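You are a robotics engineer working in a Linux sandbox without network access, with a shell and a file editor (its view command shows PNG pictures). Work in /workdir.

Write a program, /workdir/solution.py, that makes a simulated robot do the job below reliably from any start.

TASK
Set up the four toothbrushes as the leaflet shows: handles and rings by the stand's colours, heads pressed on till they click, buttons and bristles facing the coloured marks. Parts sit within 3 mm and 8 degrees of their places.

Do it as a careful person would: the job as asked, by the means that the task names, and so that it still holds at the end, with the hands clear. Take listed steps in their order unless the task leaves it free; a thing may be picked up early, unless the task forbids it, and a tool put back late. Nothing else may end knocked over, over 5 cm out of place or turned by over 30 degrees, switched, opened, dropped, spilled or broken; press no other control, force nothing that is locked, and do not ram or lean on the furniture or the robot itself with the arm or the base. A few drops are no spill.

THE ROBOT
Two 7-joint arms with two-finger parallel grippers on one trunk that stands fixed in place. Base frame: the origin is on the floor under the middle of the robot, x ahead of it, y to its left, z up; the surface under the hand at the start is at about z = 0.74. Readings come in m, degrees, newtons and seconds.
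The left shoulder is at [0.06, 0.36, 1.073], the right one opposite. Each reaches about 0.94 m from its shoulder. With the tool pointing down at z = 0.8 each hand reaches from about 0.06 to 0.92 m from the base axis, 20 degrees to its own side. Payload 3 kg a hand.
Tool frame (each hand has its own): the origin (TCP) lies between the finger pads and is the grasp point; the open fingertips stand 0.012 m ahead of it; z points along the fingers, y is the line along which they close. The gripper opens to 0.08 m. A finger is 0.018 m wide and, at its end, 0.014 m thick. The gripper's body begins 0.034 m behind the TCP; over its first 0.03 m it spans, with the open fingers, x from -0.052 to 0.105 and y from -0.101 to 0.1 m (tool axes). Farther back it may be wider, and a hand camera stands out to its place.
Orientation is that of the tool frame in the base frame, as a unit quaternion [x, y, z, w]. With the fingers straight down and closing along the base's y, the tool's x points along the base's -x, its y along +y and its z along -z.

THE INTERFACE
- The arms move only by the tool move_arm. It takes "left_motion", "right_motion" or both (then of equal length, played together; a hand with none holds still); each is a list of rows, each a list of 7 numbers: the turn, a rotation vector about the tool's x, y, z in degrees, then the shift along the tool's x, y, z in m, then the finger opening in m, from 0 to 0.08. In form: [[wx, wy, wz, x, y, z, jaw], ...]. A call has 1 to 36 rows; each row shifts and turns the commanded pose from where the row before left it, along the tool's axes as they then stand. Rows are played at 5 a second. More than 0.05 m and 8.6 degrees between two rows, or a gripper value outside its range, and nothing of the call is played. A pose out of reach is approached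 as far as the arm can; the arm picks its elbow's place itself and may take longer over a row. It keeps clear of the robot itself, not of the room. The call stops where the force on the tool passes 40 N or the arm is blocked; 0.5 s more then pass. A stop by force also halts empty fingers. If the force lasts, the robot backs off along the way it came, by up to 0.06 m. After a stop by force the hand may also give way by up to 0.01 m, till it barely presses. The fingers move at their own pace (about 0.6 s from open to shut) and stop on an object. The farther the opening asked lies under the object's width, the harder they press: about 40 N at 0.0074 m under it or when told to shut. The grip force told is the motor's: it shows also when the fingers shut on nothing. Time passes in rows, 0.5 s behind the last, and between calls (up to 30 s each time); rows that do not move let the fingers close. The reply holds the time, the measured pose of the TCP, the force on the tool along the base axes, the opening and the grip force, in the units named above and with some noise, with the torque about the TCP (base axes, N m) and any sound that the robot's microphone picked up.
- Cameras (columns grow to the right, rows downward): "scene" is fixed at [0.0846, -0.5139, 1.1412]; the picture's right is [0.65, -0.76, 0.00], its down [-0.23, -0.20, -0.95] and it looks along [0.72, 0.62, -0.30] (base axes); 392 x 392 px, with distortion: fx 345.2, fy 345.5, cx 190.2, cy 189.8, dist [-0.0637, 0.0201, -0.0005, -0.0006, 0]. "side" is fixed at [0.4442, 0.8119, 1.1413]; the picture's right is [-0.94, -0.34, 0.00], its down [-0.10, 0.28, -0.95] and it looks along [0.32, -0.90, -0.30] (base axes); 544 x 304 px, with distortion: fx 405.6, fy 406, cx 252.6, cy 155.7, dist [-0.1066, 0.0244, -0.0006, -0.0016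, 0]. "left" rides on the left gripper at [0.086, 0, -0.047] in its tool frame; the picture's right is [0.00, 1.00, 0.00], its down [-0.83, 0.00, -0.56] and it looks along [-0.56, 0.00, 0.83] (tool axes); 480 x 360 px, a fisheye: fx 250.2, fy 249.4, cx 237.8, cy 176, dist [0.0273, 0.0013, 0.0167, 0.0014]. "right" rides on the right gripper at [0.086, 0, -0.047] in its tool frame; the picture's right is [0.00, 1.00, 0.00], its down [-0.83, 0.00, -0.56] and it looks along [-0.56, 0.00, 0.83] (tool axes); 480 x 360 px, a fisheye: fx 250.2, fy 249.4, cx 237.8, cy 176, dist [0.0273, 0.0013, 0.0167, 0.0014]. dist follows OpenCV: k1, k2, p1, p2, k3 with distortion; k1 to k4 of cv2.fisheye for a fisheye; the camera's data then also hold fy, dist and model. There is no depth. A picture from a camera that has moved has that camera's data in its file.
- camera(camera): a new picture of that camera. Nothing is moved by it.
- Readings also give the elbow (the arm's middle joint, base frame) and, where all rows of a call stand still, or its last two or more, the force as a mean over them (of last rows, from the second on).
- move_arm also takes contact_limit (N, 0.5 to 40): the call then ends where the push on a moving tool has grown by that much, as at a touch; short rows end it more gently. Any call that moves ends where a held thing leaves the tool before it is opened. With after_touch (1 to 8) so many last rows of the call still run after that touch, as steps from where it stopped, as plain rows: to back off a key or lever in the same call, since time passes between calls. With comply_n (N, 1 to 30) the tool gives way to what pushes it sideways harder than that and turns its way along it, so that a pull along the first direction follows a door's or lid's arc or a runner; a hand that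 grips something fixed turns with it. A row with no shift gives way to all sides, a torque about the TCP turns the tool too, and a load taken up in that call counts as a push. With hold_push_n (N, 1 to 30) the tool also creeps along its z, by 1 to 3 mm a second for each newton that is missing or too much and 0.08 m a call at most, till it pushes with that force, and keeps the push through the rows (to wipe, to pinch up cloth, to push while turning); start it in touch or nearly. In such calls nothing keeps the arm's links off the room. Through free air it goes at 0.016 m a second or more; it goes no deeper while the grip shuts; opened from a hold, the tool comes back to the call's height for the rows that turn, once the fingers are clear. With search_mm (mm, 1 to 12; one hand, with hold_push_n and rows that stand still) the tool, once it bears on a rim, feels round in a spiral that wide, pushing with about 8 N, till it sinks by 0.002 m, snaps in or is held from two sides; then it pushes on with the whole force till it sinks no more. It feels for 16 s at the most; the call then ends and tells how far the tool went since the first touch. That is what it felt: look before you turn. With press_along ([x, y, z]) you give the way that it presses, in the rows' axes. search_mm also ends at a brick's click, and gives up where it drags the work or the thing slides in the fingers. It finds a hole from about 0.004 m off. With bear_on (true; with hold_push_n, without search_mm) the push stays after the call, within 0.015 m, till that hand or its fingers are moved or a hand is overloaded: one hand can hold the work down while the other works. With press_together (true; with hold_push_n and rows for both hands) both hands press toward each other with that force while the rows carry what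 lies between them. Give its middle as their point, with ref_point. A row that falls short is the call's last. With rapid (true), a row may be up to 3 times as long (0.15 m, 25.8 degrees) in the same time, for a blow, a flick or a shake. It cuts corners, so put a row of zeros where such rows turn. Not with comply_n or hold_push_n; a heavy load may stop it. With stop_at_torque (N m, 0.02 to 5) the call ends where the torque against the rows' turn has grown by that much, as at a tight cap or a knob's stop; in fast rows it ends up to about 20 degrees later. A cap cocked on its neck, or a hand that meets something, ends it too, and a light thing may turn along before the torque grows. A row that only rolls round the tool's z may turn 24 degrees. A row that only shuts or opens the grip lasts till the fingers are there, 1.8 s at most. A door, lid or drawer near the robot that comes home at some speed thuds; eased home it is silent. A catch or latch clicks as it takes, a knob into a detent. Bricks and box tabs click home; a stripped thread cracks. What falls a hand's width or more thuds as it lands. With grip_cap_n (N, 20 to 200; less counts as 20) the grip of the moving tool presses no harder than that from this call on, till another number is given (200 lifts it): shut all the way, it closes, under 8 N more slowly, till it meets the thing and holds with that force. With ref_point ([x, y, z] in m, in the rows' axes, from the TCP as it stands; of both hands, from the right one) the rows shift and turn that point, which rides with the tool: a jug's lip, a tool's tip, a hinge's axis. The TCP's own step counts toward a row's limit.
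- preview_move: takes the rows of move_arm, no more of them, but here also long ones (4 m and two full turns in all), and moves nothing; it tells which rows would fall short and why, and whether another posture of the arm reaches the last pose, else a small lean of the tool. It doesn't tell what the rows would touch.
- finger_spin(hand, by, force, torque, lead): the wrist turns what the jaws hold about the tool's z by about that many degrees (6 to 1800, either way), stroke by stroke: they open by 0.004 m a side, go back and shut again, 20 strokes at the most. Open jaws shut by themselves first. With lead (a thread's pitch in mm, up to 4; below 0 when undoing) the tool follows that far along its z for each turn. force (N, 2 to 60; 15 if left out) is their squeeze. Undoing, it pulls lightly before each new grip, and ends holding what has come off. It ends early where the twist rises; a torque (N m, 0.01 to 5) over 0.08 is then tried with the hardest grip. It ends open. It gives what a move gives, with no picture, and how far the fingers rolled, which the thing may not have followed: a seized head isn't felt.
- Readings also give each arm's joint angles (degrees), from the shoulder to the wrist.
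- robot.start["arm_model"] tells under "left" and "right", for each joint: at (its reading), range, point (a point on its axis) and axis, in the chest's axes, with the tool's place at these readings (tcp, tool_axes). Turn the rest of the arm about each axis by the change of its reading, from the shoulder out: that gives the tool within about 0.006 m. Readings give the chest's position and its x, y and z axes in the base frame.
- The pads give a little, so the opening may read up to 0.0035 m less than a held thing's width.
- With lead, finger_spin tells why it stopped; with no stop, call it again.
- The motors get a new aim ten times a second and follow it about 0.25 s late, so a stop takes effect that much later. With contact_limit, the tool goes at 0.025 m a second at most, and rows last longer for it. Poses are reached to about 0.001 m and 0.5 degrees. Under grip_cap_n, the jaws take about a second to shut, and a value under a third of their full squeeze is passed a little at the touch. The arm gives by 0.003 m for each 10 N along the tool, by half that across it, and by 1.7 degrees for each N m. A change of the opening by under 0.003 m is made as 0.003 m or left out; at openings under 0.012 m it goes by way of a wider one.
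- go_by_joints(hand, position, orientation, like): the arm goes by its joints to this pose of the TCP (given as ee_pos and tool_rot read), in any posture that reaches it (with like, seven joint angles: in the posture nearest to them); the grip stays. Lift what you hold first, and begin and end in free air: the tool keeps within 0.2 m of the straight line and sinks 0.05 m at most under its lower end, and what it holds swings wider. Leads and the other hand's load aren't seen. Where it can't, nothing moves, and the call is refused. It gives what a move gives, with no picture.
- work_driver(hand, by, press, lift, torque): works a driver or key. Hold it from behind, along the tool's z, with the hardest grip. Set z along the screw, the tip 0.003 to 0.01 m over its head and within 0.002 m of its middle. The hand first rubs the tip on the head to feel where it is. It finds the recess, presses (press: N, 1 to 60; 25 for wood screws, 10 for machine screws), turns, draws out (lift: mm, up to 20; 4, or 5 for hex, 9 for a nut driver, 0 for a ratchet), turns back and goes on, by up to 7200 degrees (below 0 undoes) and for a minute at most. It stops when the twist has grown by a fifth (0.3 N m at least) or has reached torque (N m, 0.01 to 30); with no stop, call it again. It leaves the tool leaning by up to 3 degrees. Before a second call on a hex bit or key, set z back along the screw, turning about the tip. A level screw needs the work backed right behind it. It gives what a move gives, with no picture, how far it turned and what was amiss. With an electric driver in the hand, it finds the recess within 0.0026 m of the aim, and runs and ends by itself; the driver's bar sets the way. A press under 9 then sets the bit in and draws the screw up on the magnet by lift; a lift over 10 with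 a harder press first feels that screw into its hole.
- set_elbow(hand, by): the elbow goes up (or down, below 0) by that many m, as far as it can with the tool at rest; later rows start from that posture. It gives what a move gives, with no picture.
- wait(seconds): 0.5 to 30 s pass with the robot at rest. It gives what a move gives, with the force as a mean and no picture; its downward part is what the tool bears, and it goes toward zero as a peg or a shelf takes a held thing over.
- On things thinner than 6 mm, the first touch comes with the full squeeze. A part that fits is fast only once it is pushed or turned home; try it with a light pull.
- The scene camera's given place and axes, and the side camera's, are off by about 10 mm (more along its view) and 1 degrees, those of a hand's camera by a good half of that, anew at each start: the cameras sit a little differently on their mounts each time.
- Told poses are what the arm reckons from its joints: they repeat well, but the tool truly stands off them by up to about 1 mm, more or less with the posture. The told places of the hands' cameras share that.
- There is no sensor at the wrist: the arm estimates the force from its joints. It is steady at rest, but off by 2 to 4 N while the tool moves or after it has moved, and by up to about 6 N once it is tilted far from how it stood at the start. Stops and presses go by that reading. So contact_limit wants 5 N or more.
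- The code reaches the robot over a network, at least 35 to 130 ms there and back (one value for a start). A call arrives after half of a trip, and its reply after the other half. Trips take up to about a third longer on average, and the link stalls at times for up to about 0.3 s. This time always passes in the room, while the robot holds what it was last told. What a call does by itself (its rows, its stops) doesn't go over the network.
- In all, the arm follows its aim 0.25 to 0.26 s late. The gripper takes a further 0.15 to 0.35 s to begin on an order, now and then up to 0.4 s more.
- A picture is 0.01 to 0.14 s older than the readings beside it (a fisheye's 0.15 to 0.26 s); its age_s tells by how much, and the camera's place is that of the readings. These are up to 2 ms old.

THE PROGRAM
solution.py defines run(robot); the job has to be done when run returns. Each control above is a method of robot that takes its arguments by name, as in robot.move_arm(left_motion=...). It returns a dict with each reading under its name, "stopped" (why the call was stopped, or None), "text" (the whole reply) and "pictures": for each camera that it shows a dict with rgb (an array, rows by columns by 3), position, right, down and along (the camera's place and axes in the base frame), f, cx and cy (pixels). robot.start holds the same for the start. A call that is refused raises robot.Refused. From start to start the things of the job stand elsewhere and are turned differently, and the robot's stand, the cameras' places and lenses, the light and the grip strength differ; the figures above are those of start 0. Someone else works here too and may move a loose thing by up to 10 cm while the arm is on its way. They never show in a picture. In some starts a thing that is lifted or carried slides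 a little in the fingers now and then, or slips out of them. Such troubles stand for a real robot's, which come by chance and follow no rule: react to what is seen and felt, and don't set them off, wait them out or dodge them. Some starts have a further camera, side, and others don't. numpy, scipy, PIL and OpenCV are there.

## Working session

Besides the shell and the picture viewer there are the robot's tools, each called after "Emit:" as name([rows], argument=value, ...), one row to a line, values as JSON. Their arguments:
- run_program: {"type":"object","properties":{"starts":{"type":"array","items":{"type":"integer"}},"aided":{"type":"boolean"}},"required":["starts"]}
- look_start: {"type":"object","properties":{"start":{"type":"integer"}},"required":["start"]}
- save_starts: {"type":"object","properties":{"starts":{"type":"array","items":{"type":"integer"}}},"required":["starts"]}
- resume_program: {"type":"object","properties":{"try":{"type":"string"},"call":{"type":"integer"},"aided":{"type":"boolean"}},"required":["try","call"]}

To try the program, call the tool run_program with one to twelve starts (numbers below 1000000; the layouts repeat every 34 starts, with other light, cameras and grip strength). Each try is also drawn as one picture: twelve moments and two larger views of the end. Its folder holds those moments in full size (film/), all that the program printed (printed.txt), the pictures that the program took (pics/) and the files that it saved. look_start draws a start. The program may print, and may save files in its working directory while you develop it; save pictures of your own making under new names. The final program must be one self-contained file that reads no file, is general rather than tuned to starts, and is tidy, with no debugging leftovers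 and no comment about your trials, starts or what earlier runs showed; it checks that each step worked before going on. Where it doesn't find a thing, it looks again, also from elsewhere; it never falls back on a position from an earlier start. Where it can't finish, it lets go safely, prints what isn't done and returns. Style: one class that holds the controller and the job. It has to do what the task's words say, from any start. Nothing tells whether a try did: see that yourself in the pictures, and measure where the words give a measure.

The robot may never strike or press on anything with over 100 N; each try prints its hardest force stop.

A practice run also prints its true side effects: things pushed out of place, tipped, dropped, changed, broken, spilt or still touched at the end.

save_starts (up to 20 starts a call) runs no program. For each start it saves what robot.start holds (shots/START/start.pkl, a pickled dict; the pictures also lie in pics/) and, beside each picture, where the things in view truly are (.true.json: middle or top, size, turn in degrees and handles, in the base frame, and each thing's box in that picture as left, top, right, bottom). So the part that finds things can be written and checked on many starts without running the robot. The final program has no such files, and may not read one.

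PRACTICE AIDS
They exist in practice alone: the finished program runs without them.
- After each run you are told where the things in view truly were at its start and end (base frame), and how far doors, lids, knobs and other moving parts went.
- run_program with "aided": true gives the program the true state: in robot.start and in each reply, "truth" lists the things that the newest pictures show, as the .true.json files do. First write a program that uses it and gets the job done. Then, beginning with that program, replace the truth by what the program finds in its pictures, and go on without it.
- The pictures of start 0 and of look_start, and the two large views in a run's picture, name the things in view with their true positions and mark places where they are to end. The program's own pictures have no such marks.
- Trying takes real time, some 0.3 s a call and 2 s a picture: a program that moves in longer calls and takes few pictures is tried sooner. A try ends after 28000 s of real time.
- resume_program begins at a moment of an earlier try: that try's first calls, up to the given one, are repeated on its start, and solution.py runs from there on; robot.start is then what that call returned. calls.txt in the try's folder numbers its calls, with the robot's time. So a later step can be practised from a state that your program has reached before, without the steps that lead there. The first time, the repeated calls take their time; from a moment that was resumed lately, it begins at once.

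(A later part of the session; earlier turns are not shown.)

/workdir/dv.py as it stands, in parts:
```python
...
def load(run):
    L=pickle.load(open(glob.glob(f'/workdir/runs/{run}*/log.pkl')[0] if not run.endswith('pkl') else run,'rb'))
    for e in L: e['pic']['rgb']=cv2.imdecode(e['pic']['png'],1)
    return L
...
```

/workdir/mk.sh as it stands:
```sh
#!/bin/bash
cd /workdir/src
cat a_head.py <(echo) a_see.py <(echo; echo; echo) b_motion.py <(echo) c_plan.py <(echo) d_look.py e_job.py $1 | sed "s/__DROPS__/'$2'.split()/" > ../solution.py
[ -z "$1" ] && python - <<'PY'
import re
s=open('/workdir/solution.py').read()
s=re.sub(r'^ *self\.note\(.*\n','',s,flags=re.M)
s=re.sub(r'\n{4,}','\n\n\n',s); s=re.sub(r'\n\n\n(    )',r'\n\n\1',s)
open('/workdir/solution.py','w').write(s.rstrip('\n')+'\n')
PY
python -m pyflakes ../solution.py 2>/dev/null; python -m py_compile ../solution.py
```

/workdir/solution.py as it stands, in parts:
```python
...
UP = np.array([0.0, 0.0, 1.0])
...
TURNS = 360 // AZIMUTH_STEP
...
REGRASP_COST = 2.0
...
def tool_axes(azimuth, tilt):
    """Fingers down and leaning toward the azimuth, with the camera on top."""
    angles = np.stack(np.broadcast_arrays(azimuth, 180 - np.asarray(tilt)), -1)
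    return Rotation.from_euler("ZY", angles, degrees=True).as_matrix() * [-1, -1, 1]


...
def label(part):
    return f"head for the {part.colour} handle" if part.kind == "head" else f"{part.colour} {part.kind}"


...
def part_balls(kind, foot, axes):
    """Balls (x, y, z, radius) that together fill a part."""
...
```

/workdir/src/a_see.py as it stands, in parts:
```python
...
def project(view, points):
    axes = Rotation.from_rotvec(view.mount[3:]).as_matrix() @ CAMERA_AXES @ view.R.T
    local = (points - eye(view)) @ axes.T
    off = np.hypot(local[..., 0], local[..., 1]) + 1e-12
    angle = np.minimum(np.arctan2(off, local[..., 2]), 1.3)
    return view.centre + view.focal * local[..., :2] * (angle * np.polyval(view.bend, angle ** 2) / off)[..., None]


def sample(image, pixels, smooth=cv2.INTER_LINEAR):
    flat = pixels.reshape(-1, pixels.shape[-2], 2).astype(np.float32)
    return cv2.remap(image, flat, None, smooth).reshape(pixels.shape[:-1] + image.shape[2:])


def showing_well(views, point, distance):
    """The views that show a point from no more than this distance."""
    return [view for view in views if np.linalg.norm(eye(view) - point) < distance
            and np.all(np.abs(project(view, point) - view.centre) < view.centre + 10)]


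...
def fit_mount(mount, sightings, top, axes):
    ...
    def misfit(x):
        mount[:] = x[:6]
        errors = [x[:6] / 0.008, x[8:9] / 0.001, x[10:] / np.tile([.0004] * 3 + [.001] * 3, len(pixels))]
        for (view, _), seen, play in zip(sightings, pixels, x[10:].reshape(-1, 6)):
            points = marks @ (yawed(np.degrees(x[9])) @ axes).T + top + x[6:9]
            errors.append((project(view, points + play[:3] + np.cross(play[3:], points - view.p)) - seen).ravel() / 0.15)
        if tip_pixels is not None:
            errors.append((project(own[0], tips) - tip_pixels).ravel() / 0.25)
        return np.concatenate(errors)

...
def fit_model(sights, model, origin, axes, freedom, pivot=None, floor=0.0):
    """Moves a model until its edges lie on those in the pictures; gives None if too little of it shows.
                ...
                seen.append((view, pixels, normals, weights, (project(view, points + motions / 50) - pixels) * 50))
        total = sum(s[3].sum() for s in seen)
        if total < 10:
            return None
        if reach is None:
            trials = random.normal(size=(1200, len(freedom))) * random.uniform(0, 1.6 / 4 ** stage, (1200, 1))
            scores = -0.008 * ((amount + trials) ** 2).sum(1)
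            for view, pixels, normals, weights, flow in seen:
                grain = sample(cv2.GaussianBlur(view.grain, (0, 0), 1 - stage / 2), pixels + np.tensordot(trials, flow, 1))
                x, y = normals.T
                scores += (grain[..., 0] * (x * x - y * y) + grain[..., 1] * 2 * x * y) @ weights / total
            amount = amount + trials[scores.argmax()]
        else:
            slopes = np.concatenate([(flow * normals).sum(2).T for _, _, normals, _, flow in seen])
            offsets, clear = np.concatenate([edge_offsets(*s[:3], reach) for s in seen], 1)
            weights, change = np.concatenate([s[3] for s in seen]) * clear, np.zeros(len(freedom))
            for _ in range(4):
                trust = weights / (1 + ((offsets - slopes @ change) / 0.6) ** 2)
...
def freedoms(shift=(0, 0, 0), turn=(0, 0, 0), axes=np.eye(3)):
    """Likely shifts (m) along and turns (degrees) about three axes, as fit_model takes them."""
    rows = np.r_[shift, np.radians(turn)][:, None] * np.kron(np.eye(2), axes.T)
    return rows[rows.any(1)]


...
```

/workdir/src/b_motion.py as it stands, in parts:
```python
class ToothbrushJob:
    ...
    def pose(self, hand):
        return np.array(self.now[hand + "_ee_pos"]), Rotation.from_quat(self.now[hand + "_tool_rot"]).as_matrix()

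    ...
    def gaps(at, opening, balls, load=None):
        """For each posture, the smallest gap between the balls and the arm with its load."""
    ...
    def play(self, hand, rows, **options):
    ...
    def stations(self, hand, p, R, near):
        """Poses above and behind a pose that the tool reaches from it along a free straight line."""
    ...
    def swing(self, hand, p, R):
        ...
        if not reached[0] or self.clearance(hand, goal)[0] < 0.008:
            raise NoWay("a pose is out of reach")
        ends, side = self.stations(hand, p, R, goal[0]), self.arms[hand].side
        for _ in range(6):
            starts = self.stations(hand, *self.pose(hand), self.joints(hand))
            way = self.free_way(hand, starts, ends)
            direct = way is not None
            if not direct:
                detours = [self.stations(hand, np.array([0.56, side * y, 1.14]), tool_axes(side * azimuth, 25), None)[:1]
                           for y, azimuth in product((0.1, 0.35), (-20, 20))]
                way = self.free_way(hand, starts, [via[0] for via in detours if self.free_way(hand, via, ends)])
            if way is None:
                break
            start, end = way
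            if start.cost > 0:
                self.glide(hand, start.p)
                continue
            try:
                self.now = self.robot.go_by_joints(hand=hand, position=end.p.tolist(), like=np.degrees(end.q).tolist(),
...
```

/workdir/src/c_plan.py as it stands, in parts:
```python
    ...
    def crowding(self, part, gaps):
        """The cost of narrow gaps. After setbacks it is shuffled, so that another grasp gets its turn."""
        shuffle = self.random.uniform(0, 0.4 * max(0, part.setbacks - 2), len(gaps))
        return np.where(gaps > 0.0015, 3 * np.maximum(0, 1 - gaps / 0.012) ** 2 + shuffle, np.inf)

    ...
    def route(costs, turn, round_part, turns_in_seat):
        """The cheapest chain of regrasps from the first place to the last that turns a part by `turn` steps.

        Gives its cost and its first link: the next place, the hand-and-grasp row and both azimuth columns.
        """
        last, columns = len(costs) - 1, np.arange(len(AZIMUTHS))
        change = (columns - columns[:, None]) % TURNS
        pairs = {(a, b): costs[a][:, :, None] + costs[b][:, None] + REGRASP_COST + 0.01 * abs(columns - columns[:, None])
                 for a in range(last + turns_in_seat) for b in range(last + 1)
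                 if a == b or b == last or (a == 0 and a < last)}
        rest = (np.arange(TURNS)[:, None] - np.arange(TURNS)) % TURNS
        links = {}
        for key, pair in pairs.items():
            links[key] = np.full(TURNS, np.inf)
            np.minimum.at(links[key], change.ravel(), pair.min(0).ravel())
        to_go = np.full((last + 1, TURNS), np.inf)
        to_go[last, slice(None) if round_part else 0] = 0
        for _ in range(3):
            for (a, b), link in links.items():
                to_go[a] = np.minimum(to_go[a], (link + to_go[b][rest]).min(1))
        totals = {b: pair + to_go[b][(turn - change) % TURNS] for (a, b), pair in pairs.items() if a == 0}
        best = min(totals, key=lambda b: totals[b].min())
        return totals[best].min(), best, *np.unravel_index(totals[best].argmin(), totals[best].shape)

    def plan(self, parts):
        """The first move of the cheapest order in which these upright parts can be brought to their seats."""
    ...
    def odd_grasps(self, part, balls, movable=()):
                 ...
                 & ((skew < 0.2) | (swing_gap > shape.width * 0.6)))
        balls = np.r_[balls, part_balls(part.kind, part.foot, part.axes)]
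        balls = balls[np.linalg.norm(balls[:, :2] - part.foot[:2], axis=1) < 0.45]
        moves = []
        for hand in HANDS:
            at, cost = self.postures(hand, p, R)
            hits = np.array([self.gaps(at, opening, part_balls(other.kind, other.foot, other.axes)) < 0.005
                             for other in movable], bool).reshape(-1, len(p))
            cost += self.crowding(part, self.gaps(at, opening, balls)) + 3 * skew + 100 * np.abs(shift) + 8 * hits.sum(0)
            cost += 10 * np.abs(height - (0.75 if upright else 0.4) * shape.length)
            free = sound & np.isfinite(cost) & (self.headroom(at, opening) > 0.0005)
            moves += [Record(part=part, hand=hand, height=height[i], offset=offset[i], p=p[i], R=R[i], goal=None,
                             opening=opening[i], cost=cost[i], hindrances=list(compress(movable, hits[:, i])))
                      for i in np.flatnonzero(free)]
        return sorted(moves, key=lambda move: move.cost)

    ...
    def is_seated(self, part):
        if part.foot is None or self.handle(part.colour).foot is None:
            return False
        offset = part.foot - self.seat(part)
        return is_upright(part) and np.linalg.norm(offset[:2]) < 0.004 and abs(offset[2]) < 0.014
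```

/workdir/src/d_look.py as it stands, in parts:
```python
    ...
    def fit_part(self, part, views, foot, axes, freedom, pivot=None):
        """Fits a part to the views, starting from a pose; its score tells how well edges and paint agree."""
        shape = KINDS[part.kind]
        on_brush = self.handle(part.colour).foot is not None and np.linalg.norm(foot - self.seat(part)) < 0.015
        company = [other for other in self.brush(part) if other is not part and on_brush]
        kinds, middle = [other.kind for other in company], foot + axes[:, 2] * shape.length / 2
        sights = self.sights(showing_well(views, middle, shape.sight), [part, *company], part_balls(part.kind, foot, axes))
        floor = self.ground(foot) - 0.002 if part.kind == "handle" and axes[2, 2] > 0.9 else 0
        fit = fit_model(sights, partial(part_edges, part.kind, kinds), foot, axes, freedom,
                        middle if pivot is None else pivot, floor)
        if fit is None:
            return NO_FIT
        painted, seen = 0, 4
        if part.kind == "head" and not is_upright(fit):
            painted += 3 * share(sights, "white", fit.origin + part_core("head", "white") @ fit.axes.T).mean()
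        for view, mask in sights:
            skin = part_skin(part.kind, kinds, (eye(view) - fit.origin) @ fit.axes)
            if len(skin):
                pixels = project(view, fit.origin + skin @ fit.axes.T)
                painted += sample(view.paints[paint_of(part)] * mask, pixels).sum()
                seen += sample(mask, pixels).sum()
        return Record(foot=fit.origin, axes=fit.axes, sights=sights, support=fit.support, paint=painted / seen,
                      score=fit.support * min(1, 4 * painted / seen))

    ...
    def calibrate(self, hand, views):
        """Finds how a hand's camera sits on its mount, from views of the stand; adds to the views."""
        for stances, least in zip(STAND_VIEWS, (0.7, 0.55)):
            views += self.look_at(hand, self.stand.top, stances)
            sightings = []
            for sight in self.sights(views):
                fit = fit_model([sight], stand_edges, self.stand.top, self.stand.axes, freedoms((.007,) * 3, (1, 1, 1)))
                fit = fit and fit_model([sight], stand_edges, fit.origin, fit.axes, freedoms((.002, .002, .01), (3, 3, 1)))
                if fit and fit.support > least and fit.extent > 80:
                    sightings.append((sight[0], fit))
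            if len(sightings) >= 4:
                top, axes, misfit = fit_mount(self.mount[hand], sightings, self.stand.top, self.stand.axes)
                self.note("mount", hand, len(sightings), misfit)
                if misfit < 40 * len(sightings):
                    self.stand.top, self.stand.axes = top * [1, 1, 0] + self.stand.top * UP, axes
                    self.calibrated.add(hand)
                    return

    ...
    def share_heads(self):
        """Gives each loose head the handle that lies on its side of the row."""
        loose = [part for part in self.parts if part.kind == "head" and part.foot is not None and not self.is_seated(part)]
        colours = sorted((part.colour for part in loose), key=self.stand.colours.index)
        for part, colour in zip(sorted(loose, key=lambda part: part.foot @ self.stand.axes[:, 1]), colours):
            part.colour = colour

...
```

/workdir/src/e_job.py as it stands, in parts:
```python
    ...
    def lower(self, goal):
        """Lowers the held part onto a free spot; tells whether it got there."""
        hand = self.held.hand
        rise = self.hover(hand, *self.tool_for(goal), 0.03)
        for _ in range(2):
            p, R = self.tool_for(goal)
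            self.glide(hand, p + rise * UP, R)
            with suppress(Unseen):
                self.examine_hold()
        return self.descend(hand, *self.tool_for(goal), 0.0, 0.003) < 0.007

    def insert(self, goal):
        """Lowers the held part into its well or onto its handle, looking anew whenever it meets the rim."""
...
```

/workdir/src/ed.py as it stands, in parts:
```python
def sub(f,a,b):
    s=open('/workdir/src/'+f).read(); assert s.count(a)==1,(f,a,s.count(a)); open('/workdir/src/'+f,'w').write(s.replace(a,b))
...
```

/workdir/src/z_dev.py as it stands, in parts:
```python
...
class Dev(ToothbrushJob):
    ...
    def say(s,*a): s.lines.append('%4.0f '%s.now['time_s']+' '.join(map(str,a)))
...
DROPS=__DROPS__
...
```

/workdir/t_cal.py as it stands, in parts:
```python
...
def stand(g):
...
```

```bash
cd /workdir; cat src/z_dev.py; cat src/z_drop.py; cat ev.sh
```

```text
import pickle, traceback
np.set_printoptions(suppress=True,linewidth=200,legacy='1.25')
class Dev(ToothbrushJob):
    log=[]; lines=[]; tag='survey'; T=None; hand='left'
    def say(s,*a): s.lines.append('%4.0f '%s.now['time_s']+' '.join(map(str,a)))
    def look(s,hand):
        s.now=s.robot.wait(seconds=.5); s.hand=hand
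        L=s.robot.camera(camera=hand); P=dict(L['pictures'][hand]); P['png']=cv2.imencode('.png',P.pop('rgb'))[1]; s.T=L.get('truth')
        import sys; tag=sys._getframe(1).f_code.co_name
        s.log.append(dict(tag=tag,cam=hand,pic=P,truth=s.T,mount=s.mount[hand].copy(),now={k:v for k,v in s.now.items() if k not in('pictures','truth','text')},
            state=pickle.dumps((s.stand,s.board,s.parts,s.held))))
        return make_view(L['pictures'][hand], s.now[hand + "_ee_pos"], s.now[hand + "_width"], s.mount[hand])
    def play(s,hand,rows,**o):
        r=super().play(hand,rows,**o); s.heard(); return r
    def heard(s):
        for l in s.now['text'].split('\n'):
            if l.startswith(('heard','out of')) or (l.startswith('stopped') and 'force on the tool changed' not in l): s.say('   !!',l[:150])
    def err(s,part,foot,axes):
        if not s.T: return ''
        n={'handle':f'{part.colour} toothbrush handle','ring':f'{part.colour} marker ring','head':'brush head'}[part.kind]
        T=[t for t in s.T if t['name']==n]
        if not T: return 'unseen'
        c=foot+axes@[.0017*(part.kind=='head'),0,KINDS[part.kind].length/2]
        t=min(T,key=lambda t:np.linalg.norm(t['centre']-c))
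        return 'err %s'%((c-t['centre'])*1e3).round(1).tolist()+('' if part.kind=='ring' else ' yaw%+.0f'%wrap(heading(axes[:,0])-t['yaw']+90))+(' TILT %s'%t['tilt'] if t['tilt'] else '')
    def note(s,tag,*a):
        n=len(s.log)-1; h=s.hand; L=s.now
        if tag in('examine','hold','host'):
            p,f=a[:2]
            if not f.support: return s.say(' ',n,tag,'NO FIT')
            d=Rotation.from_matrix(f.axes@p.axes.T).as_rotvec(degrees=True)
            s.say(' ',n,tag,'sup %.2f'%f.support,'d',((f.foot-p.foot)*1e3).round(1).tolist(),'rot',d.round(1).tolist() if abs(d).max()>.3 else '',s.err(p,f.foot,f.axes),[round(x.support,2) for x in a[2]] if tag=='hold' and f.support<.6 else '')
        elif tag=='well': s.say(' ',n,tag,a[1] and ('sup %.2f'%a[1].support,((a[1].origin-s.stand.top)*1e3).round(1).tolist()))
        elif tag=='locate':
            p,f,fs=a
            if fs: s.say(' ',n,'locate',p.colour,p.kind,len(fs),'%.2f'%f.score,*((f.foot.round(3).tolist(),'sup %.2f paint %.2f'%(f.support,f.paint),'hd %.0f up %.2f'%(heading(f.axes[:,0]),f.axes[2,2])) if f.score else ()))
        elif tag=='button': s.say('    button',a[1],'%.2f'%a[2])
        elif tag=='move':
            m=a[0]; g=m.goal; s.hand=m.hand; s.say('MOVE',m.part.colour,m.part.kind,m.hand,'tilt %.0f az %.0f h %.4f'%(np.degrees(np.arctan2(m.R[2,0],-m.R[2,2])),wrap(heading(m.R[:,1])+90),m.height),*(('turn %.0f'%wrap(heading(g.axes[:,0])-heading(m.part.axes[:,0])),'seat' if g.is_seat else 'spare','inplace'*bool(g.in_place)) if g else ('RESCUE open %.3f cost %.1f up %.2f'%(m.opening,m.cost,m.part.axes[2,2]),)),m.part.foot.round(3).tolist())
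        elif tag=='set down': s.say('  setdown',a[1].foot.round(3).tolist(),'up %.2f cost %.1f'%(a[1].axes[2,2],a[1].cost))
        elif tag=='let go': s.say('  letgo',a[0].foot.round(4).tolist(),'up %.2f'%a[0].axes[2,2],'z',L[h+'_ee_pos'][2],'F',L[h+'_force'],'w',L[h+'_width'])
        elif tag in('shut','down','nudged','press','eased'): s.say('  ',tag,*[(np.round(np.array(x)*1e3,1).tolist() if tag in('down','nudged') else x) for x in a[1:]],'z',L[h+'_ee_pos'][2],'F',L[h+'_force'],'w',L[h+'_width'],*(('q',[round(v) for v in L[h+'_joint angles']]) if tag in('shut','down') else ()))
        else: s.say(tag,*a)
    def report(s,tag):
        if s.stand: s.say(tag,' '.join('%s%s:%s'%(p.colour[0],p.kind[:2],'?' if p.foot is None else '%s/%.0f'%(((p.foot-s.seat(p))*1e3).round(1).tolist(),wrap(heading(p.axes[:,0])-heading(s.stand.axes[:,0]))*(p.kind!='ring'))) for p in s.parts if p.foot is None or s.is_seated(p)))
    def inspect(s): super().inspect(); s.report('INSPECT')
    def survey(s): super().survey(); s.report('SURVEY')
    def pick(s,m):
        super().pick(m)
        k=m.part.kind; s.count[k]=s.count.get(k,0)+bool(m.goal and not m.goal.in_place)
        if k in DROPS and s.count[k]==s.when[k] and k not in s.dropped:
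            s.dropped.add(k); h=m.hand; p,R=s.pose(h); u=s.rng.uniform()
            if u>.4:
                g=s.tool_for(m.goal)[0]; f=s.rng.uniform(.1,.9); top=max(p[2],(g[2]+.06 if k!='handle' else 1.07) if f>.5 else p[2]+s.rng.uniform(.02,.1))
                for top in np.arange(top,1.15,.02):
                    to=np.r_[(p+f*(g-p))[:2],top]; q,ok=s.inverse(h,np.linspace(np.r_[p[:2],top],to,8),R)
                    if ok.all() and s.clearance(h,q).min()>.012:
                        s.glide(h,np.r_[p[:2],top]); s.glide(h,to); break
            s.say('DROP',k,s.pose(h)[0].round(3).tolist()); s.set_jaw(h,.05); s.now=s.robot.wait(seconds=1); s.heard()
            s.now['text']+=' left the tool'; s.check_hold()
DROPS=__DROPS__
def run(robot):
    J=Dev(robot); J.rng=np.random.default_rng(int(abs(robot.start['left_ee_pos'][0]*1e4+robot.start['right_ee_pos'][1]*1e7))); J.count={}; J.dropped=set(); J.when={k:J.rng.integers(1,5) for k in KINDS}
    try: J.run()
    except Exception: J.say(traceback.format_exc()); print('CRASH')
    pickle.dump(J.log,open('log.pkl','wb')); open('dev.txt','w').write('\n'.join(J.lines).replace(', ',' ')+'\n')
    print('moves',sum('MOVE' in l for l in J.lines),[l[5:70] for l in J.lines if 'TROUBLE' in l])

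def exp(s):
    s.survey(); rng=s.rng
    for part in [p for p in s.parts if p.kind==DROPS[0]]*2:
      try:
        if part.foot is None: continue
        m=s.rescue(part)
        if m is None: continue
        s.note('move',m); ToothbrushJob.pick(s,m); h=m.hand; p,R=s.pose(h)
        if rng.uniform()>.4:
            to=p+[rng.uniform(-.04,.04),-np.sign(p[1])*rng.uniform(0,.1),rng.uniform(.03,.09)]; q,ok=s.inverse(h,np.linspace(np.r_[p[:2],to[2]],to,8),R)
            if ok.all() and s.clearance(h,q).min()>.012: s.glide(h,np.r_[p[:2],to[2]]); s.glide(h,to)
        s.say('DROP',s.pose(h)[0].round(3).tolist()); s.set_jaw(h,.05); s.now=s.robot.wait(seconds=1); s.now['text']+=' left the tool'; s.check_hold()
      except Trouble as t: s.say('dropped',t)
      for attempt in range(7):
        try:
            if s.held: s.set_down()
            s.survey()
            bad=[p for p in s.parts if p.foot is None or not is_upright(p) or (p.kind=='ring' and p.foot[2]>.745 and np.linalg.norm(s.pegs()-p.foot,axis=1).min()>.005)]
            if not bad: s.say('RECOVERED',attempt); print('ok',attempt,end='; '); break
            if bad[0].foot is None: raise Trouble('lost '+label(bad[0]))
            m=s.rescue(bad[0]) or s.clearing(bad[0])
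            if not m: s.say('TROUBLE no grasp'); print('nograsp'); return
            s.note('move',m); m.part.setbacks+=attempt>2; ToothbrushJob.pick(s,m)
        except Trouble as t:
            s.say('TROUBLE',t)
            if 'lost' in str(t): return
      else: print('failed'); return
      for p in s.parts: p.setbacks=0
Dev.work=exp
#!/bin/bash
# ev.sh run : events without the routine ones
grep -n "RESCUE\|TROUBLE\|DROP\|setdown\|letgo\|!!\|nudged\|more\|Error\|refused${2:+\\|$2}" runs/$1/dev.txt | grep -v "snap" | cut -c1-${3:-150}
```

```bash
cd /workdir; cat > moved.py <<'EOF'
import pickle, glob, numpy as np, sys
for f in sorted(glob.glob('runs/*/log.pkl')):
    try: log = pickle.load(open(f,'rb'))
    except Exception as e: print(f,'ERR',type(e)); continue
    first = {}; out = {}
    try:
      for i,L in enumerate(log):
        T = L.get('truth') if isinstance(L,dict) else None
        for t in T or []:
            n = t['name']
            if 'centre' not in t: continue
            c = np.array(t['centre'])
            if n=='brush head': continue
            if n not in first: first[n]=c
            d = np.linalg.norm(c-first[n])
            if d>0.004 and n not in out: out[n]=(i,L.get('tag'),round(d*1e3), round((c-first[n])[2]*1e3))
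    except Exception as e: print(f,'ERR2',e); continue
    odd = {n:v for n,v in out.items() if not (v[1]=='examine_hold')}
    print(f[5:-8], len(log), sorted(first) if f.endswith('223/log.pkl') else '', odd)
EOF
timeout 500 python moved.py 2>&1 | cut -c1-260
```

```text
003_start0 15  {}
004_start0 26  {}
005_start0 13  {}
006_start0 13  {}
007_start0 7  {}
008_start0 31  {}
008_start11 31  {}
008_start5 31  {}
011_start0 21  {'pink toothbrush handle': (14, 'lifted handle pink', 31, 31), 'green toothbrush handle': (19, 'lifted handle green', 31, 31)}
012_start0 20  {'pink toothbrush handle': (14, 'lifted handle pink', 31, 31), 'green toothbrush handle': (19, 'lifted handle green', 32, 32)}
012_start3 102  {'orange toothbrush handle': (14, 'lifted handle orange', 31, 31), 'pink toothbrush handle': (19, 'lifted handle pink', 31, 31), 'green toothbrush handle': (24, 'lifted handle green', 31, 31), 'blue toothbrush handle': (29, 'lifted handle blue'
012_start6 81  {'orange toothbrush handle': (13, 'lifted handle orange', 32, 32), 'pink toothbrush handle': (18, 'lifted handle pink', 31, 31), 'blue toothbrush handle': (23, 'lifted handle blue', 31, 31), 'green toothbrush handle': (28, 'lifted handle green',
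013_start1 14  {}
013_start10 14  {}
013_start12 13  {}
013_start13 14  {}
013_start14 13  {}
013_start2 14  {}
013_start4 14  {}
013_start7 14  {}
013_start8 13  {}
013_start9 14  {}
014_start204 200  {}
014_start205 120  {}
015_start205 126  {}
015_start206 153  {}
015_start207 144  {}
015_start208 145  {}
015_start209 164  {}
015_start210 130  {}
015_start211 44  {'leaflet': (39, 'tour', 5, 0)}
015_start212 118  {}
016_start207 130  {}
016_start208 118  {}
016_start211 222  {'orange toothbrush handle': (20, 'tour', 109, -74), 'leaflet': (25, 'tour', 4, 0)}
017_start213 246  {}
017_start214 240  {}
017_start215 203  {'orange marker ring': (60, 'tour', 28, -10)}
017_start216 226  {}
018_start213 69  {}
019_start217 222  {}
019_start218 157  {'green toothbrush handle': (26, 'tour', 145, -74)}
019_start219 215  {}
019_start220 218  {}
020_start221 284  {}
020_start222 276  {}
021_start222 16  {}
022_start223 263 ['blue marker ring', 'blue toothbrush handle', 'brush head board', 'green marker ring', 'green toothbrush handle', 'leaflet', 'orange marker ring', 'orange toothbrush handle', 'pink marker ring', 'pink toothbrush handle', 'toothbrush charging 
022_start224 250  {}
022_start225 254  {}
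022_start226 320  {}
022_start227 185  {}
023_start223 305 ['blue marker ring', 'blue toothbrush handle', 'brush head board', 'green marker ring', 'green toothbrush handle', 'leaflet', 'orange marker ring', 'orange toothbrush handle', 'pink marker ring', 'pink toothbrush handle', 'toothbrush charging 
024_start225 105  {}
```

```bash
cd /workdir; python - <<'EOF'
import json
for t in json.load(open([f for f in __import__('glob').glob('shots/*/pics/*scene*.true.json')][0]))[:20] if True else []:
    print({k:v for k,v in t.items() if k not in('box',)})
EOF
cat src/ed.py; grep -n "note(" src/*.py | wc -l
```

```text
def sub(f,a,b):
    s=open('/workdir/src/'+f).read(); assert s.count(a)==1,(f,a,s.count(a)); open('/workdir/src/'+f,'w').write(s.replace(a,b))
def between(f,a,z,b):
    "replace from the start of a up to the start of z (None: the end)"
    s=open('/workdir/src/'+f).read(); assert s.count(a)==1,(f,a,s.count(a)); i=s.index(a); j=len(s) if z is None else s.index(z,i+1)
    open('/workdir/src/'+f,'w').write(s[:i]+b+s[j:])
24Traceback (most recent call last):
  File "<stdin>", line 2, in <module>
KeyError: slice(None, 20, None)
```

```bash
cd /workdir; python - <<'EOF'
import json,glob
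d=json.load(open(glob.glob('shots/*/pics/*scene*.true.json')[0]))
print(d.keys())
for k,v in d.items():
    if isinstance(v,list):
        for t in v: print({a:b for a,b in t.items() if a!='box'})
    else: print(k,v)
EOF
```

```text
dict_keys(['time_s', 'things'])
time_s 0.0
{'name': 'blue toothbrush handle', 'centre': [0.594, 0.117, 0.828], 'size': [0.028, 0.028, 0.175], 'yaw': -93.0, 'tilt': 0, 'foot_top_z': [0.74, 0.915]}
{'name': 'blue marker ring', 'centre': [0.747, -0.338, 0.768], 'size': [0.017, 0.017, 0.008], 'yaw': -70.0, 'tilt': 0, 'foot_top_z': [0.764, 0.772]}
{'name': 'green toothbrush handle', 'centre': [0.937, 0.234, 0.828], 'size': [0.028, 0.028, 0.175], 'yaw': -118.0, 'tilt': 0, 'foot_top_z': [0.74, 0.915]}
{'name': 'green marker ring', 'centre': [0.712, -0.244, 0.768], 'size': [0.017, 0.017, 0.008], 'yaw': -70.0, 'tilt': 0, 'foot_top_z': [0.764, 0.772]}
{'name': 'pink toothbrush handle', 'centre': [0.789, 0.302, 0.828], 'size': [0.028, 0.028, 0.175], 'yaw': -55.0, 'tilt': 0, 'foot_top_z': [0.74, 0.915]}
{'name': 'pink marker ring', 'centre': [0.764, -0.385, 0.768], 'size': [0.017, 0.017, 0.008], 'yaw': -70.0, 'tilt': 0, 'foot_top_z': [0.764, 0.772]}
{'name': 'orange toothbrush handle', 'centre': [0.83, 0.155, 0.828], 'size': [0.028, 0.028, 0.175], 'yaw': -91.0, 'tilt': 0, 'foot_top_z': [0.74, 0.915]}
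{'name': 'orange marker ring', 'centre': [0.73, -0.291, 0.768], 'size': [0.017, 0.017, 0.008], 'yaw': -70.0, 'tilt': 0, 'foot_top_z': [0.764, 0.772]}
{'name': 'brush head', 'centre': [0.763, -0.225, 0.79], 'size': [0.014, 0.017, 0.073], 'yaw': -90.0, 'tilt': 0, 'foot_top_z': [0.754, 0.826]}
{'name': 'brush head', 'centre': [0.781, -0.272, 0.79], 'size': [0.014, 0.017, 0.073], 'yaw': -55.0, 'tilt': 0, 'foot_top_z': [0.754, 0.826]}
{'name': 'brush head', 'centre': [0.798, -0.319, 0.79], 'size': [0.014, 0.017, 0.073], 'yaw': -70.0, 'tilt': 0, 'foot_top_z': [0.754, 0.826]}
{'name': 'brush head', 'centre': [0.816, -0.367, 0.79], 'size': [0.014, 0.017, 0.073], 'yaw': -40.0, 'tilt': 0, 'foot_top_z': [0.754, 0.826]}
{'name': 'toothbrush charging stand', 'centre': [0.778, -0.05, 0.755], 'size': [0.244, 0.076, 0.03], 'yaw': -90.0, 'tilt': 0, 'foot_top_z': [0.74, 0.77]}
```

```bash
cd /workdir; python - <<'EOF'
import sys; sys.path.insert(0,'src')
from ed import sub
# tidy: long lines and the unused field
sub('a_see.py','''            errors.append((project(view, points + play[:3] + np.cross(play[3:], points - view.p)) - seen).ravel() / 0.15)
''','''            points += play[:3] + np.cross(play[3:], points - view.p)
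            errors.append((project(view, points) - seen).ravel() / 0.15)
''')
sub('a_see.py','''                grain = sample(cv2.GaussianBlur(view.grain, (0, 0), 1 - stage / 2), pixels + np.tensordot(trials, flow, 1))
''','''                blurred = cv2.GaussianBlur(view.grain, (0, 0), 1 - stage / 2)
                grain = sample(blurred, pixels + np.tensordot(trials, flow, 1))
''')
sub('b_motion.py','''                detours = [self.stations(hand, np.array([0.56, side * y, 1.14]), tool_axes(side * azimuth, 25), None)[:1]
                           for y, azimuth in product((0.1, 0.35), (-20, 20))]
''','''                detours = [self.stations(hand, np.array([.56, side * y, 1.14]), tool_axes(side * azimuth, 25), None)[:1]
                           for y, azimuth in product((.1, .35), (-20, 20))]
''')
sub('c_plan.py','''        change = (columns - columns[:, None]) % TURNS
        pairs = {(a, b): costs[a][:, :, None] + costs[b][:, None] + REGRASP_COST + 0.01 * abs(columns - columns[:, None])
''','''        swing = columns - columns[:, None]
        change = swing % TURNS
        pairs = {(a, b): costs[a][:, :, None] + costs[b][:, None] + REGRASP_COST + 0.01 * abs(swing)
''')
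sub('c_plan.py','''            cost += self.crowding(part, self.gaps(at, opening, balls)) + 3 * skew + 100 * np.abs(shift) + 8 * hits.sum(0)
            cost += 10 * np.abs(height - (0.75 if upright else 0.4) * shape.length)
''','''            cost += self.crowding(part, self.gaps(at, opening, balls)) + 3 * skew + 100 * np.abs(shift)
            cost += 8 * hits.sum(0) + 10 * np.abs(height - (0.75 if upright else 0.4) * shape.length)
''')
sub('d_look.py','''        sights = self.sights(showing_well(views, middle, shape.sight), [part, *company], part_balls(part.kind, foot, axes))
''','''        views = showing_well(views, middle, shape.sight)
        sights = self.sights(views, [part, *company], part_balls(part.kind, foot, axes))
''')
sub('d_look.py','''support=fit.support, paint=painted / seen,
                      score=fit.support * min(1, 4 * painted / seen))''','''support=fit.support,
                      score=fit.support * min(1, 4 * painted / seen))''')
sub('z_dev.py',"""'sup %.2f paint %.2f'%(f.support,f.paint)""","""'sup %.2f'%f.support""")
sub('d_look.py','''                fit = fit_model([sight], stand_edges, self.stand.top, self.stand.axes, freedoms((.007,) * 3, (1, 1, 1)))
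                fit = fit and fit_model([sight], stand_edges, fit.origin, fit.axes, freedoms((.002, .002, .01), (3, 3, 1)))
''','''                fit_from = partial(fit_model, [sight], stand_edges)
                fit = fit_from(self.stand.top, self.stand.axes, freedoms((.007, .007, .007), (1, 1, 1)))
                fit = fit and fit_from(fit.origin, fit.axes, freedoms((.002, .002, .01), (3, 3, 1)))
''')
sub('d_look.py','''        loose = [part for part in self.parts if part.kind == "head" and part.foot is not None and not self.is_seated(part)]
''','''        loose = [part for part in self.parts
                 if part.kind == "head" and part.foot is not None and not self.is_seated(part)]
''')
sub('e_job.py','''        hand = self.held.hand
        self.play(hand, [[0, 0, 0, 0, 0, 0, 0]] * 10, hold_push_n=force, press_along=(-UP @ self.pose(hand)[1]).tolist())
''','''        hand = self.held.hand
        down = -UP @ self.pose(hand)[1]
        self.play(hand, [[0, 0, 0, 0, 0, 0, 0]] * 10, hold_push_n=force, press_along=down.tolist())
''')
EOF
grep -n "\.paint\b" src/t_*.py | head; ./mk.sh; python tidy.py
cat > src/z_shift.py <<'EOF'

_next=Dev.next_move; _survey=Dev.survey; _inspect=Dev.inspect
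def shove(s,what):
    a=s.rng.uniform(0,2*np.pi); d=s.rng.uniform(.03,.1)*np.array([np.cos(a),np.sin(a),0]); s.say('SHIFT',what,d.round(3).tolist()); s.reaches.clear(); return d
def survey(s):
    _survey(s)
    if not hasattr(s,'n'): s.n=0
    s.n+=1
    if s.n==1 and 'H' in DROPS:
        m=s.plan([p for p in s.parts if p.kind=='handle']); m.part.foot=m.part.foot+shove(s,label(m.part))
    if s.n==1+('H' in DROPS) and 'S' in DROPS: s.stand.top=s.stand.top+shove(s,'stand')
def inspect(s):
    _inspect(s)
    if 'B' in DROPS and not hasattr(s,'b'):
        s.b=1; d=shove(s,'board'); s.board.top=s.board.top+d
        for p in s.parts:
            if p.kind!='handle': p.foot=p.foot+d
Dev.survey=survey; Dev.inspect=inspect
EOF
./mk.sh "z_dev.py z_shift.py" "H S B"; tail -30 solution.py | head -5
```

```text
unused top: ['__init__']
attrs never read: {'white'}
                    to=np.r_[(p+f*(g-p))[:2],top]; q,ok=s.inverse(h,np.linspace(np.r_[p[:2],top],to,8),R)
                    if ok.all() and s.clearance(h,q).min()>.012:
                        s.glide(h,np.r_[p[:2],top]); s.glide(h,to); break
            s.say('DROP',k,s.pose(h)[0].round(3).tolist()); s.set_jaw(h,.05); s.now=s.robot.wait(seconds=1); s.heard()
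            s.now['text']+=' left the tool'; s.check_hold()
```

Emit:
run_program(starts=[228,229,230,231], aided=true)

```text
start 228: the program ran to its end; ended at 1026 s after 729 calls; force stops 0; side effects: none; picture: runs/026_start228/film.png
truly, at the start (base frame, m): blue toothbrush handle middle [0.668, 0.373, 0.828], turned -51.0 degrees; blue marker ring middle [0.707, -0.12, 0.768], turned -103.0 degrees; green toothbrush handle middle [0.864, 0.518, 0.828], turned -160.0 degrees; green marker ring middle [0.729, -0.023, 0.768], turned -103.0 degrees; pink toothbrush handle middle [0.7, 0.516, 0.828], turned -102.0 degrees; pink marker ring middle [0.696, -0.169, 0.768], turned -103.0 degrees; orange toothbrush handle middle [0.914, 0.384, 0.828], turned -95.0 degrees; orange marker ring middle [0.718, -0.072, 0.768], turned -103.0 degrees; brush head middle [0.782, -0.034, 0.79], turned -123.0 degrees; brush head middle [0.771, -0.084, 0.79], turned -88.0 degrees; brush head middle [0.76, -0.132, 0.79], turned -103.0 degrees; brush head middle [0.749, -0.182, 0.79], turned -73.0 degrees; brush head board middle [0.74, -0.102, 0.754], turned -103.0 degrees; toothbrush charging stand middle [0.828, 0.15, 0.755], turned -90.0 degrees
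truly, at the end (base frame, m): blue toothbrush handle middle [0.836, 0.237, 0.835], turned -88.0 degrees; blue marker ring middle [0.836, 0.237, 0.9], turned -88.0 degrees; green toothbrush handle middle [0.837, 0.179, 0.835], turned -91.0 degrees; green marker ring middle [0.836, 0.18, 0.9], turned -88.0 degrees; pink toothbrush handle middle [0.836, 0.121, 0.835], turned -91.0 degrees; pink marker ring middle [0.835, 0.121, 0.9], turned -85.0 degrees; orange toothbrush handle middle [0.837, 0.063, 0.835], turned -90.0 degrees; orange marker ring middle [0.836, 0.063, 0.9], turned -73.0 degrees; brush head middle [0.834, 0.237, 0.94], turned -90.0 degrees; brush head middle [0.835, 0.179, 0.94], turned -90.0 degrees; brush head middle [0.834, 0.121, 0.94], turned -89.0 degrees; brush head middle [0.835, 0.063, 0.94], turned -90.0 degrees
Looking again: the blue handle is not where it was.
Looking again: the stand is not where it was.
Looking again: the orange ring is not where it was.
All four toothbrushes are set up.
moves 15 ['TROUBLE the blue handle is not where it was', 'TROUBLE the stand is not where it was', 'TROUBLE the orange ring is not where it was']

start 229: the program ran to its end; ended at 987 s after 707 calls; force stops 0; side effects: none; picture: runs/026_start229/film.png
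truly, at the start (base frame, m): blue toothbrush handle middle [0.699, 0.152, 0.828], turned -59.0 degrees; blue marker ring middle [0.65, -0.312, 0.768], turned -63.0 degrees; green toothbrush handle middle [0.891, 0.365, 0.828], turned -115.0 degrees; green marker ring middle [0.605, -0.223, 0.768], turned -63.0 degrees; pink toothbrush handle middle [0.647, 0.262, 0.828], turned -102.0 degrees; pink marker ring middle [0.672, -0.357, 0.768], turned -63.0 degrees; orange toothbrush handle middle [0.703, 0.255, 0.828], turned -79.0 degrees; orange marker ring middle [0.627, -0.268, 0.768], turned -63.0 degrees; brush head middle [0.653, -0.198, 0.79], turned -83.0 degrees; brush head middle [0.676, -0.244, 0.79], turned -48.0 degrees; brush head middle [0.698, -0.288, 0.79], turned -63.0 degrees; brush head middle [0.721, -0.333, 0.79], turned -33.0 degrees; brush head board middle [0.663, -0.277, 0.754], turned -63.0 degrees; toothbrush charging stand middle [0.778, 0.05, 0.755], turned -90.0 degrees; leaflet middle [0.946, 0.102, 0.873], turned -85.0 degrees
truly, at the end (base frame, m): blue toothbrush handle middle [0.786, 0.136, 0.835], turned -90.0 degrees; blue marker ring middle [0.786, 0.136, 0.9], turned -91.0 degrees; green toothbrush handle middle [0.786, 0.079, 0.835], turned -90.0 degrees; green marker ring middle [0.786, 0.08, 0.9], turned -39.0 degrees; pink toothbrush handle middle [0.786, 0.022, 0.835], turned -89.0 degrees; pink marker ring middle [0.786, 0.021, 0.9], turned -57.0 degrees; orange toothbrush handle middle [0.786, -0.037, 0.835], turned -87.0 degrees; orange marker ring middle [0.786, -0.037, 0.9], turned -52.0 degrees; brush head middle [0.785, 0.136, 0.94], turned -89.0 degrees; brush head middle [0.784, 0.079, 0.94], turned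 -90.0 degrees; brush head middle [0.785, 0.021, 0.94], turned -89.0 degrees; brush head middle [0.784, -0.037, 0.94], turned -90.0 degrees
Looking again: the blue handle is not where it was.
Looking again: the stand is not where it was.
Looking again: the green ring is not where it was.
All four toothbrushes are set up.
moves 15 ['TROUBLE the blue handle is not where it was', 'TROUBLE the stand is not where it was', 'TROUBLE the green ring is not where it was']

start 230: the program ran to its end; ended at 1005 s after 697 calls; force stops 0; side effects: none; picture: runs/026_start230/film.png
truly, at the start (base frame, m): blue toothbrush handle middle [0.741, 0.226, 0.828], turned -71.0 degrees; blue marker ring middle [0.66, -0.297, 0.768], turned -77.0 degrees; green toothbrush handle middle [0.695, 0.3, 0.828], turned -144.0 degrees; green marker ring middle [0.638, -0.199, 0.768], turned -77.0 degrees; pink toothbrush handle middle [0.689, 0.417, 0.828], turned -58.0 degrees; pink marker ring middle [0.671, -0.346, 0.768], turned -77.0 degrees; orange toothbrush handle middle [0.814, 0.295, 0.828], turned -77.0 degrees; orange marker ring middle [0.649, -0.248, 0.768], turned -77.0 degrees; brush head middle [0.691, -0.187, 0.79], turned -97.0 degrees; brush head middle [0.702, -0.237, 0.79], turned -62.0 degrees; brush head middle [0.713, -0.285, 0.79], turned -77.0 degrees; brush head middle [0.724, -0.335, 0.79], turned -47.0 degrees; brush head board middle [0.682, -0.267, 0.754], turned -77.0 degrees; toothbrush charging stand middle [0.778, 0.05, 0.755], turned -90.0 degrees
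truly, at the end (base frame, m): blue toothbrush handle middle [0.786, 0.197, 0.828], turned -89.0 degrees; blue marker ring middle [0.786, 0.197, 0.892], turned -99.0 degrees; green toothbrush handle middle [0.786, 0.137, 0.835], turned -92.0 degrees; green marker ring middle [0.786, 0.136, 0.9], turned -55.0 degrees; pink toothbrush handle middle [0.785, 0.079, 0.836], turned -90.0 degrees; pink marker ring middle [0.786, 0.08, 0.9], turned -67.0 degrees; orange toothbrush handle middle [0.786, 0.022, 0.836], turned -90.0 degrees; orange marker ring middle [0.786, 0.021, 0.9], turned -78.0 degrees; brush head middle [0.784, 0.197, 0.932], turned -91.0 degrees; brush head middle [0.702, -0.237, 0.79], turned -62.0 degrees; brush head middle [0.713, -0.285, 0.79], turned -77.0 degrees; brush head middle [0.724, -0.335, 0.79], turned -47.0 degrees; toothbrush charging stand middle [0.778, 0.05, 0.755], turned -90.0 degrees; leaflet middle [0.979, 0.132, 0.873], turned -95.0 degrees
Looking again: the green handle is not where it was.
Looking again: the stand is not where it was.
Looking again: the stand is not where it was.
Looking again: the pink ring is not where it was.
CRASH
moves 15 ['TROUBLE the green handle is not where it was', 'TROUBLE the stand is not where it was', 'TROUBLE the stand is not where it was', 'TROUBLE the pink ring is not where it was']

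start 231: the program ran to its end; ended at 1029 s after 792 calls; force stops 0; side effects: none; picture: runs/026_start231/film.png
truly, at the start (base frame, m): blue toothbrush handle middle [0.785, 0.208, 0.828], turned -98.0 degrees; blue marker ring middle [0.661, -0.242, 0.768], turned -96.0 degrees; green toothbrush handle middle [0.864, 0.343, 0.828], turned -162.0 degrees; green marker ring middle [0.672, -0.143, 0.768], turned -96.0 degrees; pink toothbrush handle middle [0.71, 0.232, 0.828], turned -56.0 degrees; pink marker ring middle [0.656, -0.292, 0.768], turned -96.0 degrees; orange toothbrush handle middle [0.79, 0.266, 0.828], turned -115.0 degrees; orange marker ring middle [0.666, -0.193, 0.768], turned -96.0 degrees; brush head middle [0.726, -0.148, 0.79], turned -116.0 degrees; brush head middle [0.72, -0.199, 0.79], turned -81.0 degrees; brush head middle [0.715, -0.248, 0.79], turned -96.0 degrees; brush head middle [0.71, -0.299, 0.79], turned -66.0 degrees; brush head board middle [0.691, -0.221, 0.754], turned -96.0 degrees; toothbrush charging stand middle [0.828, 0.0, 0.755], turned -90.0 degrees
truly, at the end (base frame, m): blue toothbrush handle middle [0.836, 0.087, 0.835], turned -90.0 degrees; blue marker ring middle [0.836, 0.087, 0.9], turned -94.0 degrees; green toothbrush handle middle [0.837, 0.029, 0.835], turned -91.0 degrees; green marker ring middle [0.837, 0.029, 0.9], turned -65.0 degrees; pink toothbrush handle middle [0.837, -0.029, 0.835], turned -91.0 degrees; pink marker ring middle [0.836, -0.029, 0.9], turned -91.0 degrees; orange toothbrush handle middle [0.837, -0.087, 0.835], turned -90.0 degrees; orange marker ring middle [0.836, -0.087, 0.9], turned -71.0 degrees; brush head middle [0.835,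 0.087, 0.94], turned -90.0 degrees; brush head middle [0.835, 0.029, 0.94], turned -90.0 degrees; brush head middle [0.835, -0.029, 0.941], turned -90.0 degrees; brush head middle [0.835, -0.087, 0.94], turned -91.0 degrees
Looking again: the pink handle is not where it was.
Looking again: the stand is not where it was.
Looking again: the green ring is not where it was.
All four toothbrushes are set up.
moves 18 ['TROUBLE the pink handle is not where it was', 'TROUBLE the stand is not where it was', 'TROUBLE the green ring is not where it was']
```

```bash
cd /workdir; grep -n "SHIFT\|well\|TROUBLE\|MOVE\|SURVEY\|INSPECT" runs/026_start230/dev.txt | cut -c1-200; tail -30 runs/026_start230/dev.txt | cut -c1-200
```

```text
27:  84 SURVEY 
28:  84 SHIFT green handle [0.083 -0.006 0.0]
29:  84 MOVE blue handle left tilt 40 az 14 h 0.1330 turn -18 seat  [0.741 0.227 0.74]
36: 124   20 well ('sup 0.99' [0.2 -0.2 0.2])
41: 137 MOVE green handle left tilt 40 az -14 h 0.1330 turn 54 seat  [0.778 0.295 0.74]
43: 145 TROUBLE the green handle is not where it was
61: 215 SURVEY bha:[-0.4 0.5 0.0]/0
62: 215 SHIFT stand [0.014 0.052 0.0]
63: 215 MOVE blue handle left tilt 40 az 0 h 0.1330 turn -0 seat  [0.786 0.137 0.748]
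70: 248   39 well ('sup 0.25' [0.5 -1.1 0.1])
71: 248 TROUBLE the stand is not where it was
97: 334 SURVEY 
98: 334 MOVE orange handle left tilt 40 az -14 h 0.1330 turn -12 seat  [0.815 0.294 0.74]
105: 367   56 well ('sup 0.61' [0.2 0.4 0.5])
110: 381 MOVE blue handle left tilt 40 az -60 h 0.1330 turn 95 seat  [0.641 0.042 0.74]
117: 424   64 well ('sup 0.53' [-0.4 -0.6 0.2])
118: 424 TROUBLE the stand is not where it was
140: 512 SURVEY oha:[0.6 0.2 0.0]/-0
141: 512 MOVE green handle left tilt 40 az -49 h 0.1330 turn 53 seat  [0.695 0.301 0.74]
148: 562   81 well ('sup 0.68' [-0.3 -0.2 0.4])
153: 575 MOVE blue handle left tilt 40 az 50 h 0.1330 turn -90 seat  [0.629 -0.013 0.74]
160: 610   89 well ('sup 0.78' [0.4 0.2 0.1])
165: 623 MOVE pink handle left tilt 30 az 31 h 0.1410 turn -32 seat  [0.688 0.418 0.74]
172: 651   97 well ('sup 0.78' [-0.2 -0.0 0.3])
185: 674 INSPECT bha:[-0.3 2.2 0.0]/2 gha:[0.7 -0.4 0.0]/-3 pha:[-0.5 0.2 0.0]/-0 oha:[0.5 0.1 0.0]/-0
186: 674 SHIFT board [0.044 -0.051 0.0]
187: 674 MOVE pink ring right tilt 30 az 15 h 0.0110 turn 0 seat  [0.715 -0.397 0.764]
189: 688 TROUBLE the pink ring is not where it was
210: 763 SURVEY bha:[-0.8 1.9 0.0]/1 gha:[0.3 -0.4 0.0]/-2 pha:[-0.8 0.2 0.0]/-1 oha:[0.4 0.3 0.0]/-0
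211: 763 MOVE pink ring right tilt 20 az 10 h 0.0100 turn 10 seat  [0.671 -0.346 0.764]
223: 811 MOVE green ring left tilt 30 az -30 h 0.0110 turn 15 seat  [0.638 -0.199 0.764]
235: 852 MOVE blue ring right tilt 40 az 45 h 0.0110 turn -15 seat  [0.66 -0.297 0.764]
247: 896 MOVE orange ring right tilt 20 az 25 h 0.0100 turn 0 seat  [0.649 -0.248 0.764]
271: 949 INSPECT bha:[-1.0 1.9 0.0]/2 gha:[0.4 -0.6 0.0]/-3 pha:[-0.4 0.1 0.0]/1 oha:[0.6 0.1 0.0]/-0 bri:[-3.6 0.2 -4.0]/0 gri:[0.1 -0.0 -0.6]/-0 pri:[-0.8 0.0 0.7]/0 ori:[0.2 -0.0 0.1]/-0
272: 949 MOVE blue head left tilt 30 az -29 h 0.0510 turn 8 seat  [0.693 -0.187 0.754]
289:1000 MOVE blue ring left tilt 30 az -15 h 0.0110 turn 0 seat  [0.782 0.197 0.892]
    try: J.run()
         ~~~~~^^
  File "solution.py" line 1716 in run
    self.work()
    ~~~~~~~~~^^
  File "solution.py" line 1703 in work
    self.pick(move)
    ~~~~~~~~~^^^^^^
  File "solution.py" line 1779 in pick
    super().pick(m)
    ~~~~~~~~~~~~^^^
  File "solution.py" line 1487 in pick
    self.examine(hand part)
    ~~~~~~~~~~~~^^^^^^^^^^^^
  File "solution.py" line 1396 in examine
    fit = self.fit_part(part [self.look(hand)] part.foot part.axes freedom)
  File "solution.py" line 1177 in fit_part
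    fit = fit_model(sights partial(part_edges part.kind kinds) foot axes freedom,
                    middle if pivot is None else pivot floor)
  File "solution.py" line 435 in fit_model
    points pixels normals weights = seen_edges(view mask model *pose floor)
                                       ~~~~~~~~~~^^^^^^^^^^^^^^^^^^^^^^^^^^^^^^^^^
  File "solution.py" line 406 in seen_edges
    keep = (sample(mask pixels) > 0.99) & (points[: 2] > floor)
            ~~~~~~^^^^^^^^^^^^^^
  File "solution.py" line 222 in sample
    flat = pixels.reshape(-1 pixels.shape[-2] 2).astype(np.float32)
           ~~~~~~~~~~~~~~^^^^^^^^^^^^^^^^^^^^^^^^^
ValueError: cannot reshape array of size 0 into shape (0,2)
```

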